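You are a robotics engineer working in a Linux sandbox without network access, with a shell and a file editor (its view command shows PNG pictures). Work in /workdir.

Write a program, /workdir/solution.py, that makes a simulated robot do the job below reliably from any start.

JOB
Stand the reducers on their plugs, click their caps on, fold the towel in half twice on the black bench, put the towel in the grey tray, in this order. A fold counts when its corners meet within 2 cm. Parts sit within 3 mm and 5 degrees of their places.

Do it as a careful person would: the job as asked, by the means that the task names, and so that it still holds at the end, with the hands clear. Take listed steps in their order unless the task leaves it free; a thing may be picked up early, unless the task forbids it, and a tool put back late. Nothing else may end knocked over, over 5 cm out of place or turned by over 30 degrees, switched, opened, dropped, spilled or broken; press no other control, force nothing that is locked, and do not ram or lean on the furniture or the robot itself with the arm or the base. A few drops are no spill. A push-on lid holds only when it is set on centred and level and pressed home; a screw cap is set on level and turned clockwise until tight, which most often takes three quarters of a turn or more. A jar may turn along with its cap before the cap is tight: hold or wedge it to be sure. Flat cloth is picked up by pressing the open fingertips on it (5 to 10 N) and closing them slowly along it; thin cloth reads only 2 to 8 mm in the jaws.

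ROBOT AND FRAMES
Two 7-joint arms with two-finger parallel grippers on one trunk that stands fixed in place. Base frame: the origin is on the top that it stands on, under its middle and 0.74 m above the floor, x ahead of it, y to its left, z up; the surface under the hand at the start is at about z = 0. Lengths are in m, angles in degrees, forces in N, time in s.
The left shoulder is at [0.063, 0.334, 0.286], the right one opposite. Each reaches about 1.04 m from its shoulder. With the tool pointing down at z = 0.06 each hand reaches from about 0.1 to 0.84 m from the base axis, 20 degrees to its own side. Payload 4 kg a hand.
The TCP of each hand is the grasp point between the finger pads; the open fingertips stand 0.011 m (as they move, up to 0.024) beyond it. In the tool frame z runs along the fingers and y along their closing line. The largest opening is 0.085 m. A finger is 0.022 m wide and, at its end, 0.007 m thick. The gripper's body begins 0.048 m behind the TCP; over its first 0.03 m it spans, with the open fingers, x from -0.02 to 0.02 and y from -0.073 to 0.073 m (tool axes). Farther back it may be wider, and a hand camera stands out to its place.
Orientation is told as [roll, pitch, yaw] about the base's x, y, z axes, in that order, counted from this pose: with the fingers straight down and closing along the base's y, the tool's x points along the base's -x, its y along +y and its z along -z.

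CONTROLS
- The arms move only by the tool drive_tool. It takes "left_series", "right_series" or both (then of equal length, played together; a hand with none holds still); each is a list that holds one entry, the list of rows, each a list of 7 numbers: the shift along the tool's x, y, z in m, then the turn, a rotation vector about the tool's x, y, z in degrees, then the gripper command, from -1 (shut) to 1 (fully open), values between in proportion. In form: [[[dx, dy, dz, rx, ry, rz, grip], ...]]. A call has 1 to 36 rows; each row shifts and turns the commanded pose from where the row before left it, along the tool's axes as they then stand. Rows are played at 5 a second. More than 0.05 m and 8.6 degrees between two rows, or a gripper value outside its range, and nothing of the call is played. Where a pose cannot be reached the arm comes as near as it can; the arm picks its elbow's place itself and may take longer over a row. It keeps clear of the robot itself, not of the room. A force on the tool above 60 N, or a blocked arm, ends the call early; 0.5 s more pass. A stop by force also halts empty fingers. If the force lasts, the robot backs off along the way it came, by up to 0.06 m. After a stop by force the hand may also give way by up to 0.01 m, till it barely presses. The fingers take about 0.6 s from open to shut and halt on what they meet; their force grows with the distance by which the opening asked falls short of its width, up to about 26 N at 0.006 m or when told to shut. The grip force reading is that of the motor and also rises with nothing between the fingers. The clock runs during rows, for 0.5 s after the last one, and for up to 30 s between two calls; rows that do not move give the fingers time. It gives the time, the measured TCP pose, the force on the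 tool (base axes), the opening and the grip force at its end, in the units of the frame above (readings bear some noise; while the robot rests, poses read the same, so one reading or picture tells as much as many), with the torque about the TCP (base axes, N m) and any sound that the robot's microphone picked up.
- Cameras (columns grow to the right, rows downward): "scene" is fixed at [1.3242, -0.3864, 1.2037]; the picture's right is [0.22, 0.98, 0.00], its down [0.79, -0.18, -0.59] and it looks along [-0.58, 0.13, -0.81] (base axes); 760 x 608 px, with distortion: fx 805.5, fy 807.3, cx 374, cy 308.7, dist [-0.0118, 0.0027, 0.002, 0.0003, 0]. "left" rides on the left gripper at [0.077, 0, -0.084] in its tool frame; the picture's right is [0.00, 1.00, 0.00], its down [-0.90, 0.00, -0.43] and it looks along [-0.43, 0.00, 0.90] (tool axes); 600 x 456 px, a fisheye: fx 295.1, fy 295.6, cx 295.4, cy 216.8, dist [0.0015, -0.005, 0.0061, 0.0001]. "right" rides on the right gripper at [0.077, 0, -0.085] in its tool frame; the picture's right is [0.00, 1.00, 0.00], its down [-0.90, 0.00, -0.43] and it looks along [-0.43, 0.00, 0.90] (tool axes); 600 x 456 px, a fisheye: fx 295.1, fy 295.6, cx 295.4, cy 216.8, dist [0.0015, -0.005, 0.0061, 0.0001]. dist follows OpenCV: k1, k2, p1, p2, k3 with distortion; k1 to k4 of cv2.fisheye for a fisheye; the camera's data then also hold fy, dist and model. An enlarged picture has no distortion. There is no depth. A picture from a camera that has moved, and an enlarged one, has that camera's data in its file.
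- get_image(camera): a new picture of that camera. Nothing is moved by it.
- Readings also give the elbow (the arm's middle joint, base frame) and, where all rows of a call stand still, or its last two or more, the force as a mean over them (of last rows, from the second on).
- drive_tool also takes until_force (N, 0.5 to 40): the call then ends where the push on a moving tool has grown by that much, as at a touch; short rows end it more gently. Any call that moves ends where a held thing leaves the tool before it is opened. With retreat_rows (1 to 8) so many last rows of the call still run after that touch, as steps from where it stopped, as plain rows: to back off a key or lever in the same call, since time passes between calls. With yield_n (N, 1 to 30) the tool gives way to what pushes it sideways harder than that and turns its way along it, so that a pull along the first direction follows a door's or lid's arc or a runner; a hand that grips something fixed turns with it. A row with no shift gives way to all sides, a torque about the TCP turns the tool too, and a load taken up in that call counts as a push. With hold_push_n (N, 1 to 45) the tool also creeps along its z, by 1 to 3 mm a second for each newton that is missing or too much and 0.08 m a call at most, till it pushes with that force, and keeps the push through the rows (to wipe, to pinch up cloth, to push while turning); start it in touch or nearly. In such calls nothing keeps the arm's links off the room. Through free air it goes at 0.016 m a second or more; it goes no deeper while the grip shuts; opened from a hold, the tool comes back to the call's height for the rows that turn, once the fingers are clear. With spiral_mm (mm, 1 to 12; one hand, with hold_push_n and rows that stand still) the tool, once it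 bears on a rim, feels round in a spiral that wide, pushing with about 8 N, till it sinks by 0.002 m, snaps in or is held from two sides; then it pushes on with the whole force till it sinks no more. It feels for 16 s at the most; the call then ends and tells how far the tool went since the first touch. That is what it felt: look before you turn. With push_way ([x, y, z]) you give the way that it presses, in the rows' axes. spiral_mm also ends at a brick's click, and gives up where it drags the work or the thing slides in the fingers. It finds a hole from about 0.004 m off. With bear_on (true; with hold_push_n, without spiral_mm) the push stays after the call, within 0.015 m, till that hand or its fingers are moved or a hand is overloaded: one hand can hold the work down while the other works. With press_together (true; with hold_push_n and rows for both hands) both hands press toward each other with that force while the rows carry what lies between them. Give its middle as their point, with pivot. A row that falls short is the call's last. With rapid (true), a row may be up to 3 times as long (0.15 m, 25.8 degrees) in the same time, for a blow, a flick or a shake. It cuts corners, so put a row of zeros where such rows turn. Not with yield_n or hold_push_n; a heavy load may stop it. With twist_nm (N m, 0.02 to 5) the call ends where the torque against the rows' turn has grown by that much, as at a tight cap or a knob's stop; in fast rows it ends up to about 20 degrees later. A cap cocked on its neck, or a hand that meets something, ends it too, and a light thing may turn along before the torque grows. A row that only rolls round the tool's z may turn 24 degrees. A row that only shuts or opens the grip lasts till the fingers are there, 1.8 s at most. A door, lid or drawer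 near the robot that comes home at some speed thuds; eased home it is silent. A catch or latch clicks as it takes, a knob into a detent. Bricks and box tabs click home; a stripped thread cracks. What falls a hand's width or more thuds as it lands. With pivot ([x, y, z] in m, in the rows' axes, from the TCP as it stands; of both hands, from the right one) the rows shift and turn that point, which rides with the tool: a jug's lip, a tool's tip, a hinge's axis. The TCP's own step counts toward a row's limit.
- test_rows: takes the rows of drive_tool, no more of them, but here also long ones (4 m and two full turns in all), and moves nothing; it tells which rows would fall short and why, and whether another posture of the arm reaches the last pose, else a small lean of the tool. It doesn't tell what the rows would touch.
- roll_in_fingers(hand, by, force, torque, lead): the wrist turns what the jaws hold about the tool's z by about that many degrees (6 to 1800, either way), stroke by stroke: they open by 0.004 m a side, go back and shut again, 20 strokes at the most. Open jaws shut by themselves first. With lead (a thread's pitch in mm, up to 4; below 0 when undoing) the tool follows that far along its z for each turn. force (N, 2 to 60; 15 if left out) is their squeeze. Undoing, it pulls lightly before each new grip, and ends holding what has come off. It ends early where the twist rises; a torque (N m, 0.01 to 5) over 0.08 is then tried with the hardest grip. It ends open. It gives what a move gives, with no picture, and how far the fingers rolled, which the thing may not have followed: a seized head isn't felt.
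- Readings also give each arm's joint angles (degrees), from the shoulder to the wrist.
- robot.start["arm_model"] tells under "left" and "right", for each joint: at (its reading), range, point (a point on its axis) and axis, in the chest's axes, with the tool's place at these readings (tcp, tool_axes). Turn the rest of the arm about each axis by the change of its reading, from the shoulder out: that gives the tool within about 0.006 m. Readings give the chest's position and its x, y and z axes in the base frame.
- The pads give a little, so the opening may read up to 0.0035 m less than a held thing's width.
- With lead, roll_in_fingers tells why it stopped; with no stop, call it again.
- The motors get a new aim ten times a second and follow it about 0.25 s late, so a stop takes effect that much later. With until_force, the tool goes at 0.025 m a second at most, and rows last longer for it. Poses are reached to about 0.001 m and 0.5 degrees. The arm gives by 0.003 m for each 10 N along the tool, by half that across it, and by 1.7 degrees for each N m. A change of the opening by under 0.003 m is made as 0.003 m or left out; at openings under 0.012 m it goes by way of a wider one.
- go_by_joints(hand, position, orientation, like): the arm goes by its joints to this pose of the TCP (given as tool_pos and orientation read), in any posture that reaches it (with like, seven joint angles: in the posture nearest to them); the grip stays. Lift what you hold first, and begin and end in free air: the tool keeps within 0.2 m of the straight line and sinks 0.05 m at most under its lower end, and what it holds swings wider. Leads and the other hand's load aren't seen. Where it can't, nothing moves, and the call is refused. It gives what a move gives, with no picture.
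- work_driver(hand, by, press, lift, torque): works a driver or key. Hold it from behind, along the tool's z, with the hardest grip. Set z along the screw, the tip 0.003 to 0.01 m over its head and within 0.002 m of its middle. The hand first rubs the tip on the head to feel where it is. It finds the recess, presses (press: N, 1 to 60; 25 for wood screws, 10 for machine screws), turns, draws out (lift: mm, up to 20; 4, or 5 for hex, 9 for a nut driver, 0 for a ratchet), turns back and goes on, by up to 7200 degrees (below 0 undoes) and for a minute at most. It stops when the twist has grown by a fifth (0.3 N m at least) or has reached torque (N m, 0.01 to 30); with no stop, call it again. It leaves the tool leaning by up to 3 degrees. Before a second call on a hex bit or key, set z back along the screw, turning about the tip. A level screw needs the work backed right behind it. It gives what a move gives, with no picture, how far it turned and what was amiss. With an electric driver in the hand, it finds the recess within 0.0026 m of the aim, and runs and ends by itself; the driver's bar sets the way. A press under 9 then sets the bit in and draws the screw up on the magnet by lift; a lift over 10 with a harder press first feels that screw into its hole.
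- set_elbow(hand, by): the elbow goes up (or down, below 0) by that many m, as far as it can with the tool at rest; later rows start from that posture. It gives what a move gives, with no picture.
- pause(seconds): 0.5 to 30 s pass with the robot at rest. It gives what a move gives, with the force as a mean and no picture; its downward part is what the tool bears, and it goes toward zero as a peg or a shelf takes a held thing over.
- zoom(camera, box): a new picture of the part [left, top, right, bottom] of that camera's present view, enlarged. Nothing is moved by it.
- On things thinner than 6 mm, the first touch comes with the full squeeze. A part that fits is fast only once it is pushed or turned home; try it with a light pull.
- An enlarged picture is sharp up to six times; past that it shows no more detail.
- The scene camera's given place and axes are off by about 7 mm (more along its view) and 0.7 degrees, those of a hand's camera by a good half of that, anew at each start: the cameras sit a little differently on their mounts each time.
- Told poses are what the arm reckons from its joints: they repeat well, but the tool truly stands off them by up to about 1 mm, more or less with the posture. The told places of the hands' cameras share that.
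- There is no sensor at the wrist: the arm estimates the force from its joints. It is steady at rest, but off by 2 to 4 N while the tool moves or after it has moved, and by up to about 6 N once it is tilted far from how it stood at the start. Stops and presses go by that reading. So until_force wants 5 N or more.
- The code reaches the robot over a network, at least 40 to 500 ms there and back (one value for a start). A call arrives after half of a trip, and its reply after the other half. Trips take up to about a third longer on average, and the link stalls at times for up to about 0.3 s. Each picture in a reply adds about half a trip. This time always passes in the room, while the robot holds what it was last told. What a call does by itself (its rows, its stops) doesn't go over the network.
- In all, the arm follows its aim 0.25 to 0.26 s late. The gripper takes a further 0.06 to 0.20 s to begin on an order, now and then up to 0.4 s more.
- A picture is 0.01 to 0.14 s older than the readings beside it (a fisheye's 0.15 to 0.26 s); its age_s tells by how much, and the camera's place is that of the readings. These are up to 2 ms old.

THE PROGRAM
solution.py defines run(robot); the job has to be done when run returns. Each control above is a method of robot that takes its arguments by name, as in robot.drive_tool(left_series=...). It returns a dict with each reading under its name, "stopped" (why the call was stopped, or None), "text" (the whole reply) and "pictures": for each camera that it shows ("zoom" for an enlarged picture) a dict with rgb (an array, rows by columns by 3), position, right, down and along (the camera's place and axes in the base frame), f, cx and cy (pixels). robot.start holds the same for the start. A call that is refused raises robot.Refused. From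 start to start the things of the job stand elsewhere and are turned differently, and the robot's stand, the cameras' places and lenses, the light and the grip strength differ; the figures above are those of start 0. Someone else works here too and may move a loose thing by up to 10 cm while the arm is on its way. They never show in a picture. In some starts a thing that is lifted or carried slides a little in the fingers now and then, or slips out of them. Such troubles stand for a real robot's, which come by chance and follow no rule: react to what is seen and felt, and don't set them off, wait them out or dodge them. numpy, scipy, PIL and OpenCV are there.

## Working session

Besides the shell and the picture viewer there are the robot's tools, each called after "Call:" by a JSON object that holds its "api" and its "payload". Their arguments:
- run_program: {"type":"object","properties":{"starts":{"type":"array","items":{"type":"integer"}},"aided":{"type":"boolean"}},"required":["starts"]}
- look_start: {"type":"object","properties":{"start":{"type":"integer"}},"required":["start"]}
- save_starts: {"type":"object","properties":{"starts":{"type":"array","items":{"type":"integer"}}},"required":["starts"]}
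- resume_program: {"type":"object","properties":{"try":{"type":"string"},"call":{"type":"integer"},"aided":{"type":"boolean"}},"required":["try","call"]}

Start 0 reads:
time: 0.0
left_tool_pos: [0.5435, -0.0062, 0.3123]
left_orientation: [0.0, 0.0, 0.0]
left_force: [0.0, 0.0, 0.0]
left_wrist_torque: [0.0, 0.0, 0.0]
left_width: 0.0852
left_grip_force: 0.0
left_joint angles: [34.5, 40.8, -0.6, 46.0, 0.4, 93.1, 145.1]
left_elbow: [0.29, 0.179, 0.604]
right_tool_pos: [0.4606, -0.4659, 0.2706]
right_orientation: [-0.1, 0.0, -0.1]
right_force: [0.0, 0.0, 0.0]
right_wrist_torque: [0.0, 0.0, 0.0]
right_width: 0.0852
right_grip_force: 0.0
right_joint angles: [16.5, 21.7, 49.9, 93.6, -17.2, 72.7, -143.5]
right_elbow: [0.2161, -0.2921, 0.6751]
chest position: [-0.0001, -0.0, 0.2858]
chest axes: [[1.0, 0.0, 0.0], [0.0, 1.0, 0.0], [0.0, 0.0, 1.0]]
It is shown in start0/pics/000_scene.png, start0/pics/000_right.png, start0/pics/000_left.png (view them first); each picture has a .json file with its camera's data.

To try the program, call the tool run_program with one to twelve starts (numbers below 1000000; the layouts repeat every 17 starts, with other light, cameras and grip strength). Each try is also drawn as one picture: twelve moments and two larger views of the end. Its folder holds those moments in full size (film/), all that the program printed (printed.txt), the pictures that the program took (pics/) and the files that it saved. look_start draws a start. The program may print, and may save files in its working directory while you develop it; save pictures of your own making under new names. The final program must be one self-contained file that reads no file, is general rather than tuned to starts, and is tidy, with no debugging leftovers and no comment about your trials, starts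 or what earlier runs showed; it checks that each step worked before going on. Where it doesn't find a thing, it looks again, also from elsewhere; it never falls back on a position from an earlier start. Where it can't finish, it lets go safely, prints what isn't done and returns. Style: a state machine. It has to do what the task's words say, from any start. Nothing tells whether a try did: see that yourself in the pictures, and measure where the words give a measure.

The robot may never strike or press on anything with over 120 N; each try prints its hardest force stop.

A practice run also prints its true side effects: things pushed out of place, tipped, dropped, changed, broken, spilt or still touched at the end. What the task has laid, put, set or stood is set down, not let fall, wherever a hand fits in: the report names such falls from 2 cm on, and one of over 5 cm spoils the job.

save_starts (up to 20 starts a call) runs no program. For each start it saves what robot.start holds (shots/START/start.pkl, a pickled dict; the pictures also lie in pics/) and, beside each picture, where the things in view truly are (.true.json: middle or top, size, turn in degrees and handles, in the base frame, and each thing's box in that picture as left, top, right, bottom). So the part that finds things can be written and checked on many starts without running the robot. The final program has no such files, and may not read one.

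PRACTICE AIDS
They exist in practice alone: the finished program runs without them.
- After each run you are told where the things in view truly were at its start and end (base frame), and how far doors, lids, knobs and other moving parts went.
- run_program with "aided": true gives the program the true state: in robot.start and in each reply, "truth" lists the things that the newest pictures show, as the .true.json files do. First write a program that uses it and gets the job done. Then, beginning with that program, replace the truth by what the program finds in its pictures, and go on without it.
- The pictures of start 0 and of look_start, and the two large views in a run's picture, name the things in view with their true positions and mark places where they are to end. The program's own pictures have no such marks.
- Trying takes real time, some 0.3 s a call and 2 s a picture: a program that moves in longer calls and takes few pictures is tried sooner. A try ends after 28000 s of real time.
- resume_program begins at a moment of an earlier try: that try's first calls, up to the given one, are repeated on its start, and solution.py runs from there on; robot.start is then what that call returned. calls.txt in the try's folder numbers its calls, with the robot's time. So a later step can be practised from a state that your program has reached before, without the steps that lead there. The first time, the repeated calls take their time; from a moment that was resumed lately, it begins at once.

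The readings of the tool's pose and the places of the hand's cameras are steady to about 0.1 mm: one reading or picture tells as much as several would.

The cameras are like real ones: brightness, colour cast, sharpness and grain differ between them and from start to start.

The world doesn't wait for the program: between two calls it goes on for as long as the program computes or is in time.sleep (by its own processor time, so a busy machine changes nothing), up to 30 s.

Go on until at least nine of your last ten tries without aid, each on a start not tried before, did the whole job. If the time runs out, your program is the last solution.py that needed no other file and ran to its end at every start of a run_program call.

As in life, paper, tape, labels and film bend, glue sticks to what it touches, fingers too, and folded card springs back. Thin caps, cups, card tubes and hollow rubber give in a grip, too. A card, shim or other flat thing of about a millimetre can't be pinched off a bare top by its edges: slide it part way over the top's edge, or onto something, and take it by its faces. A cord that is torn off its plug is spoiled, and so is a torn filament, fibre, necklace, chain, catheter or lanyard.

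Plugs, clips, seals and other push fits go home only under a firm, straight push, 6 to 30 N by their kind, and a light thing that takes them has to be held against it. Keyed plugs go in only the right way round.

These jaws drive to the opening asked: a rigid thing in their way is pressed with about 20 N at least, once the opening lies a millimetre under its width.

```bash
cd /workdir; ls -laR . | head -50; cat start0/pics/*.json; nproc; free -g; python3 -V
```

```text
.:
total 16
drwxr-xr-x  4 agent agent 4096 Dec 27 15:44 .
drwxr-xr-x 22 root  root  4096 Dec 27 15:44 ..
drwxr-xr-x  2 agent agent 4096 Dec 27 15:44 pics
drwxr-xr-x  3 agent agent 4096 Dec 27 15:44 start0

./pics:
total 8
drwxr-xr-x 2 agent agent 4096 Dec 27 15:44 .
drwxr-xr-x 4 agent agent 4096 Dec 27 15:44 ..

./start0:
total 12
drwxr-xr-x 3 agent agent 4096 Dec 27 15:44 .
drwxr-xr-x 4 agent agent 4096 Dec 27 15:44 ..
drwxr-xr-x 2 agent agent 4096 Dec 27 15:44 pics

./start0/pics:
total 1264
drwxr-xr-x 2 agent agent   4096 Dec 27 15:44 .
drwxr-xr-x 3 agent agent   4096 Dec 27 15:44 ..
-rw-r--r-- 1 agent agent    269 Jan  1  1970 000_left.json
-rw-r--r-- 1 agent agent 347288 Jan  1  1970 000_left.png
-rw-r--r-- 1 agent agent    272 Jan  1  1970 000_right.json
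-rw-r--r-- 1 agent agent 373113 Jan  1  1970 000_right.png
-rw-r--r-- 1 agent agent    275 Jan  1  1970 000_scene.json
-rw-r--r-- 1 agent agent 546026 Jan  1  1970 000_scene.png
{"position": [0.4664, -0.0072, 0.3965], "right": [-0.0008, 1.0, 0.0004], "down": [0.903, 0.0004, 0.4296], "along": [0.4296, 0.0008, -0.903], "f": 295.1, "cx": 295.4, "cy": 216.8, "fy": 295.6, "dist": [0.0015, -0.005, 0.0061, 0.0001], "model": "fisheye", "age_s": 0.232}{"position": [0.3847, -0.4651, 0.355], "right": [0.0007, 1.0, -0.0012], "down": [0.9031, -0.0001, 0.4295], "along": [0.4295, -0.0013, -0.9031], "f": 295.1, "cx": 295.4, "cy": 216.8, "fy": 295.6, "dist": [0.0015, -0.005, 0.0061, 0.0001], "model": "fisheye", "age_s": 0.205}{"position": [1.3242, -0.3864, 1.2037], "right": [0.2186, 0.9758, 0.0], "down": [0.7872, -0.1764, -0.5909], "along": [-0.5766, 0.1292, -0.8067], "f": 805.5, "cx": 374.0, "cy": 308.7, "fy": 807.3, "dist": [-0.0118, 0.0027, 0.002, 0.0003, 0], "model": "radial", "age_s": 0.026}2
               total        used        free      shared  buff/cache   available
Mem:               3           0           3           0           0           3
Swap:              0           0           0
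Python 3.13.15
```

View /workdir/start0/pics/000_scene.png

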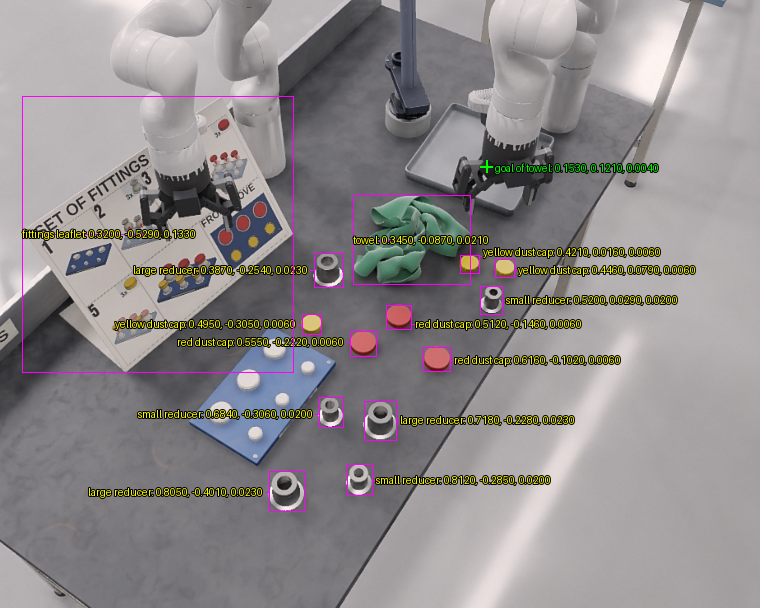

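View /workdir/start0/pics/000_right.png

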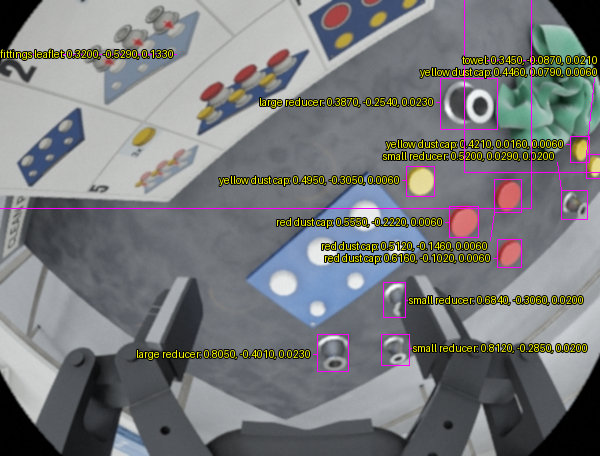

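View /workdir/start0/pics/000_left.png

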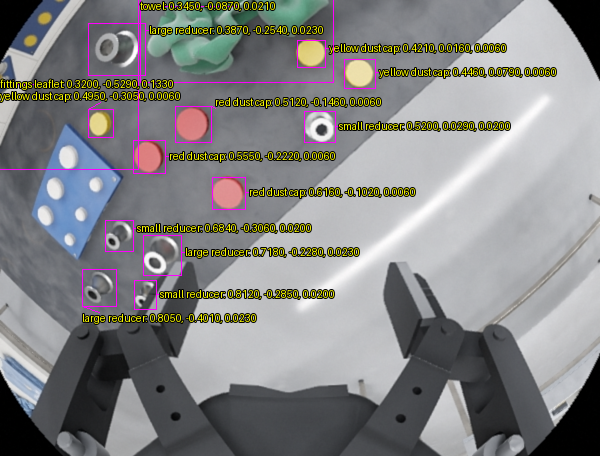

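Call:
{"api": "save_starts", "payload": {"starts": [0,1,2,3,4,5,6,7,8,9,10,11,12,13,14,15,16]}}

```text
shots/0: start.pkl, pics/000_scene.true.json, pics/000_right.true.json, pics/000_left.true.json
shots/1: start.pkl, pics/000_scene.true.json, pics/000_right.true.json, pics/000_left.true.json
shots/2: start.pkl, pics/000_scene.true.json, pics/000_right.true.json, pics/000_left.true.json
shots/3: start.pkl, pics/000_scene.true.json, pics/000_right.true.json, pics/000_left.true.json
shots/4: start.pkl, pics/000_scene.true.json, pics/000_right.true.json, pics/000_left.true.json
shots/5: start.pkl, pics/000_scene.true.json, pics/000_right.true.json, pics/000_left.true.json
shots/6: start.pkl, pics/000_scene.true.json, pics/000_right.true.json, pics/000_left.true.json
shots/7: start.pkl, pics/000_scene.true.json, pics/000_right.true.json, pics/000_left.true.json
shots/8: start.pkl, pics/000_scene.true.json, pics/000_right.true.json, pics/000_left.true.json
shots/9: start.pkl, pics/000_scene.true.json, pics/000_right.true.json, pics/000_left.true.json
shots/10: start.pkl, pics/000_scene.true.json, pics/000_right.true.json, pics/000_left.true.json
shots/11: start.pkl, pics/000_scene.true.json, pics/000_right.true.json, pics/000_left.true.json
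shots/12: start.pkl, pics/000_scene.true.json, pics/000_right.true.json, pics/000_left.true.json
shots/13: start.pkl, pics/000_scene.true.json, pics/000_right.true.json, pics/000_left.true.json
shots/14: start.pkl, pics/000_scene.true.json, pics/000_right.true.json, pics/000_left.true.json
shots/15: start.pkl, pics/000_scene.true.json, pics/000_right.true.json, pics/000_left.true.json
shots/16: start.pkl, pics/000_scene.true.json, pics/000_right.true.json, pics/000_left.true.json
```

```bash
cd /workdir; ls shots/0 shots/0/pics; cat shots/0/pics/000_scene.true.json; echo; python3 -c "
import pickle
s=pickle.load(open('shots/0/start.pkl','rb'))
for k,v in s.items():
    if k=='pictures':
        for c,p in v.items(): print(c,{a:(b.shape if a=='rgb' else b) for a,b in p.items()})
    else: print(k,repr(v))
"; pip list 2>/dev/null
```

```text
shots/0:
pics
start.pkl

shots/0/pics:
000_left.json
000_left.png
000_left.true.json
000_right.json
000_right.png
000_right.true.json
000_scene.json
000_scene.png
000_scene.true.json
{"time_s": 0.0, "things": [{"name": "large reducer", "centre": [0.805, -0.401, 0.023], "size": [0.055, 0.055, 0.045], "yaw": -83.0, "tilt": 0, "foot_top_z": [0.0, 0.045], "box": [269, 471, 304, 511]}, {"name": "large reducer", "centre": [0.718, -0.228, 0.023], "size": [0.055, 0.055, 0.045], "yaw": -55.0, "tilt": 0, "foot_top_z": [0.0, 0.045], "box": [364, 401, 396, 440]}, {"name": "large reducer", "centre": [0.387, -0.254, 0.023], "size": [0.055, 0.055, 0.045], "yaw": -158.0, "tilt": 0, "foot_top_z": [0.0, 0.045], "box": [314, 253, 343, 287]}, {"name": "small reducer", "centre": [0.684, -0.306, 0.02], "size": [0.04, 0.04, 0.04], "yaw": 96.0, "tilt": 0, "foot_top_z": [0.0, 0.04], "box": [319, 397, 343, 427]}, {"name": "small reducer", "centre": [0.812, -0.285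, 0.02], "size": [0.04, 0.04, 0.04], "yaw": -21.0, "tilt": 0, "foot_top_z": [0.0, 0.04], "box": [347, 464, 372, 495]}, {"name": "small reducer", "centre": [0.52, 0.029, 0.02], "size": [0.04, 0.04, 0.04], "yaw": -91.0, "tilt": 0, "foot_top_z": [0.0, 0.04], "box": [480, 286, 502, 314]}, {"name": "red dust cap", "centre": [0.512, -0.146, 0.006], "size": [0.046, 0.046, 0.012], "yaw": -63.0, "tilt": 0, "foot_top_z": [0.0, 0.012], "box": [386, 305, 411, 329]}, {"name": "red dust cap", "centre": [0.616, -0.102, 0.006], "size": [0.046, 0.046, 0.012], "yaw": 61.0, "tilt": 0, "foot_top_z": [0.0, 0.012], "box": [423, 347, 450, 371]}, {"name": "red dust cap", "centre": [0.555, -0.222, 0.006], "size": [0.046, 0.046, 0.012], "yaw": 106.0, "tilt": 0, "foot_top_z": [0.0, 0.012], "box": [350, 331, 376, 356]}, {"name": "yellow dust cap", "centre": [0.495, -0.305, 0.006], "size": [0.036, 0.036, 0.012], "yaw": 42.0, "tilt": 0, "foot_top_z": [0.0, 0.012], "box": [302, 314, 321, 334]}, {"name": "yellow dust cap", "centre": [0.421, 0.016, 0.006], "size": [0.036, 0.036, 0.012], "yaw": 32.0, "tilt": 0, "foot_top_z": [0.0, 0.012], "box": [460, 255, 479, 273]}, {"name": "yellow dust cap", "centre": [0.446, 0.079, 0.006], "size": [0.036, 0.036, 0.012], "yaw": 170.0, "tilt": 0, "foot_top_z": [0.0, 0.012], "box": [495, 259, 514, 277]}, {"name": "towel", "centre": [0.345, -0.087, 0.021], "corners": [[0.382, -0.202, 0.009], [0.435, -0.16, 0.01], [0.351, 0.038, 0.009], [0.249, -0.02, 0.018]], "top_z": 0.054, "own_corners": [[0.435, -0.16, 0.01], [0.35, -0.189, 0.001], [0.306, -0.098, 0.023], [0.37, 0.016, 0.001]], "lies_open": 0.27, "box": [353, 195, 470, 284]}, {"name": "black bench", "top": [0.341, -0.225, 0.0], "size": [1.48, 0.716], "yaw": 135.0}, {"name": "towel tray", "top": [0.153, 0.121, 0.004],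 "size": [0.239, 0.239], "yaw": 139.0}, {"name": "fittings leaflet", "centre": [0.32, -0.529, 0.133], "size": [0.42, 0.193, 0.265], "yaw": 127.0, "tilt": 0, "foot_top_z": [0.0, 0.265], "box": [22, 96, 293, 372]}]}
stopped None
text 'time: 0.0\nleft_tool_pos: [0.5435, -0.0062, 0.3123]\nleft_orientation: [0.0, 0.0, 0.0]\nleft_force: [0.0, 0.0, 0.0]\nleft_wrist_torque: [0.0, 0.0, 0.0]\nleft_width: 0.0852\nleft_grip_force: 0.0\nleft_joint angles: [34.5, 40.8, -0.6, 46.0, 0.4, 93.1, 145.1]\nleft_elbow: [0.29, 0.179, 0.604]\nright_tool_pos: [0.4606, -0.4659, 0.2706]\nright_orientation: [-0.1, 0.0, -0.1]\nright_force: [0.0, 0.0, 0.0]\nright_wrist_torque: [0.0, 0.0, 0.0]\nright_width: 0.0852\nright_grip_force: 0.0\nright_joint angles: [16.5, 21.7, 49.9, 93.6, -17.2, 72.7, -143.5]\nright_elbow: [0.2161, -0.2921, 0.6751]\nchest position: [-0.0001, -0.0, 0.2858]\nchest axes: [[1.0, 0.0, 0.0], [0.0, 1.0, 0.0], [0.0, 0.0, 1.0]]'
time 0.0
left_tool_pos [0.5435, -0.0062, 0.3123]
left_orientation [0.0, 0.0, 0.0]
left_force [0.0, 0.0, 0.0]
left_wrist_torque [0.0, 0.0, 0.0]
left_width 0.0852
left_grip_force 0.0
left_joint angles [34.5, 40.8, -0.6, 46.0, 0.4, 93.1, 145.1]
left_elbow [0.29, 0.179, 0.604]
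right_tool_pos [0.4606, -0.4659, 0.2706]
right_orientation [-0.1, 0.0, -0.1]
right_force [0.0, 0.0, 0.0]
right_wrist_torque [0.0, 0.0, 0.0]
right_width 0.0852
right_grip_force 0.0
right_joint angles [16.5, 21.7, 49.9, 93.6, -17.2, 72.7, -143.5]
right_elbow [0.2161, -0.2921, 0.6751]
chest position [-0.0001, -0.0, 0.2858]
chest axes [[1.0, 0.0, 0.0], [0.0, 1.0, 0.0], [0.0, 0.0, 1.0]]
scene {'position': array([ 1.3242, -0.3864,  1.2037]), 'right': array([0.2186, 0.9758, 0.    ]), 'down': array([ 0.7872, -0.1764, -0.5909]), 'along': array([-0.5766,  0.1292, -0.8067]), 'f': 805.5, 'cx': 374.0, 'cy': 308.7, 'fy': 807.3, 'dist': array([-0.0118,  0.0027,  0.002 ,  0.0003,  0.    ]), 'model': 'radial', 'age_s': 0.026, 'rgb': (608, 760, 3)}
right {'position': array([ 0.3847, -0.4651,  0.355 ]), 'right': array([ 7.0e-04,  1.0e+00, -1.2e-03]), 'down': array([ 9.031e-01, -1.000e-04,  4.295e-01]), 'along': array([ 0.4295, -0.0013, -0.9031]), 'f': 295.1, 'cx': 295.4, 'cy': 216.8, 'fy': 295.6, 'dist': array([ 0.0015, -0.005 ,  0.0061,  0.0001]), 'model': 'fisheye', 'age_s': 0.205, 'rgb': (456, 600, 3)}
left {'position': array([ 0.4664, -0.0072,  0.3965]), 'right': array([-8.e-04,  1.e+00,  4.e-04]), 'down': array([9.030e-01, 4.000e-04, 4.296e-01]), 'along': array([ 4.296e-01,  8.000e-04, -9.030e-01]), 'f': 295.1, 'cx': 295.4, 'cy': 216.8, 'fy': 295.6, 'dist': array([ 0.0015, -0.005 ,  0.0061,  0.0001]), 'model': 'fisheye', 'age_s': 0.232, 'rgb': (456, 600, 3)}
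arm_model {'left': {'at': [34.45, 40.82, -0.62, 46.01, 0.42, 93.15, 145.08], 'range': [[-175.0, 175.0], [-126.0, 126.0], [-175.0, 175.0], [2.0, 145.0], [-175.0, 175.0], [-117.0, 117.0], [-175.0, 175.0]], 'point': [[0.06, 0.33, -0.1283], [0.063, 0.3344, 0.0], [0.18, 0.2619, 0.1592], [0.2898, 0.1789, 0.3185], [0.4568, 0.0546, 0.3301], [0.5435, -0.0061, 0.3359], [0.5434, -0.0062, 0.1685]], 'axis': [[0.0, 0.0, -1.0], [0.5657, 0.8246, 0.0], [0.539, -0.3698, 0.7568], [0.5725, 0.8199, -0.0071], [0.8189, -0.5713, 0.0553], [0.5722, 0.8201, 0.0003], [0.0004, 0.0, -1.0]], 'slides': [False, False, False, False, False, False, False], 'tcp': [0.5435, -0.0062, 0.0264], 'tool_axes': [[-1.0, -0.0003, -0.0004], [-0.0003, 1.0, 0.0], [0.0004, 0.0, -1.0]]}, 'right': {'at': [16.47, 21.74, 49.89, 93.56, -17.19, 72.73, -143.5], 'range': [[-175.0, 175.0], [-126.0, 126.0], [-175.0, 175.0], [2.0, 145.0], [-175.0, 175.0], [-117.0, 117.0], [-175.0, 175.0]], 'point': [[0.06, -0.33, -0.1283], [0.0615, -0.3352, 0.0], [0.1381, -0.3192, 0.1955], [0.216, -0.2918, 0.3891], [0.379, -0.4053, 0.3256], [0.4604, -0.4654, 0.2943], [0.4606, -0.4655, 0.1268]], 'axis': [[0.0, 0.0, 1.0], [-0.2836, 0.959, 0.0], [-0.3552, -0.105, -0.9289], [0.4986, 0.8192, -0.2833], [-0.7672, 0.5692, 0.2958], [0.5956, 0.8033, -0.0011], [-0.0003, 0.0016, 1.0]], 'slides': [False, False, False, False, False, False, False], 'tcp': [0.4606, -0.4658, -0.0152], 'tool_axes': [[-1.0, 0.0009, -0.0003], [0.0009, 1.0, -0.0016], [0.0003, -0.0016, -1.0]]}}
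```

```bash
cd /workdir; mkdir -p view; python3 -c "
from PIL import Image
for g in range(5):
    W=Image.new('RGB',(1520,1216))
    for i in range(4):
        n=g*4+i
        if n>16: break
        W.paste(Image.open(f'shots/{n}/pics/000_scene.png'),((i%2)*760,(i//2)*608))
    W.save(f'view/sheet{g}.png')
"
```

```text
(no output)
```

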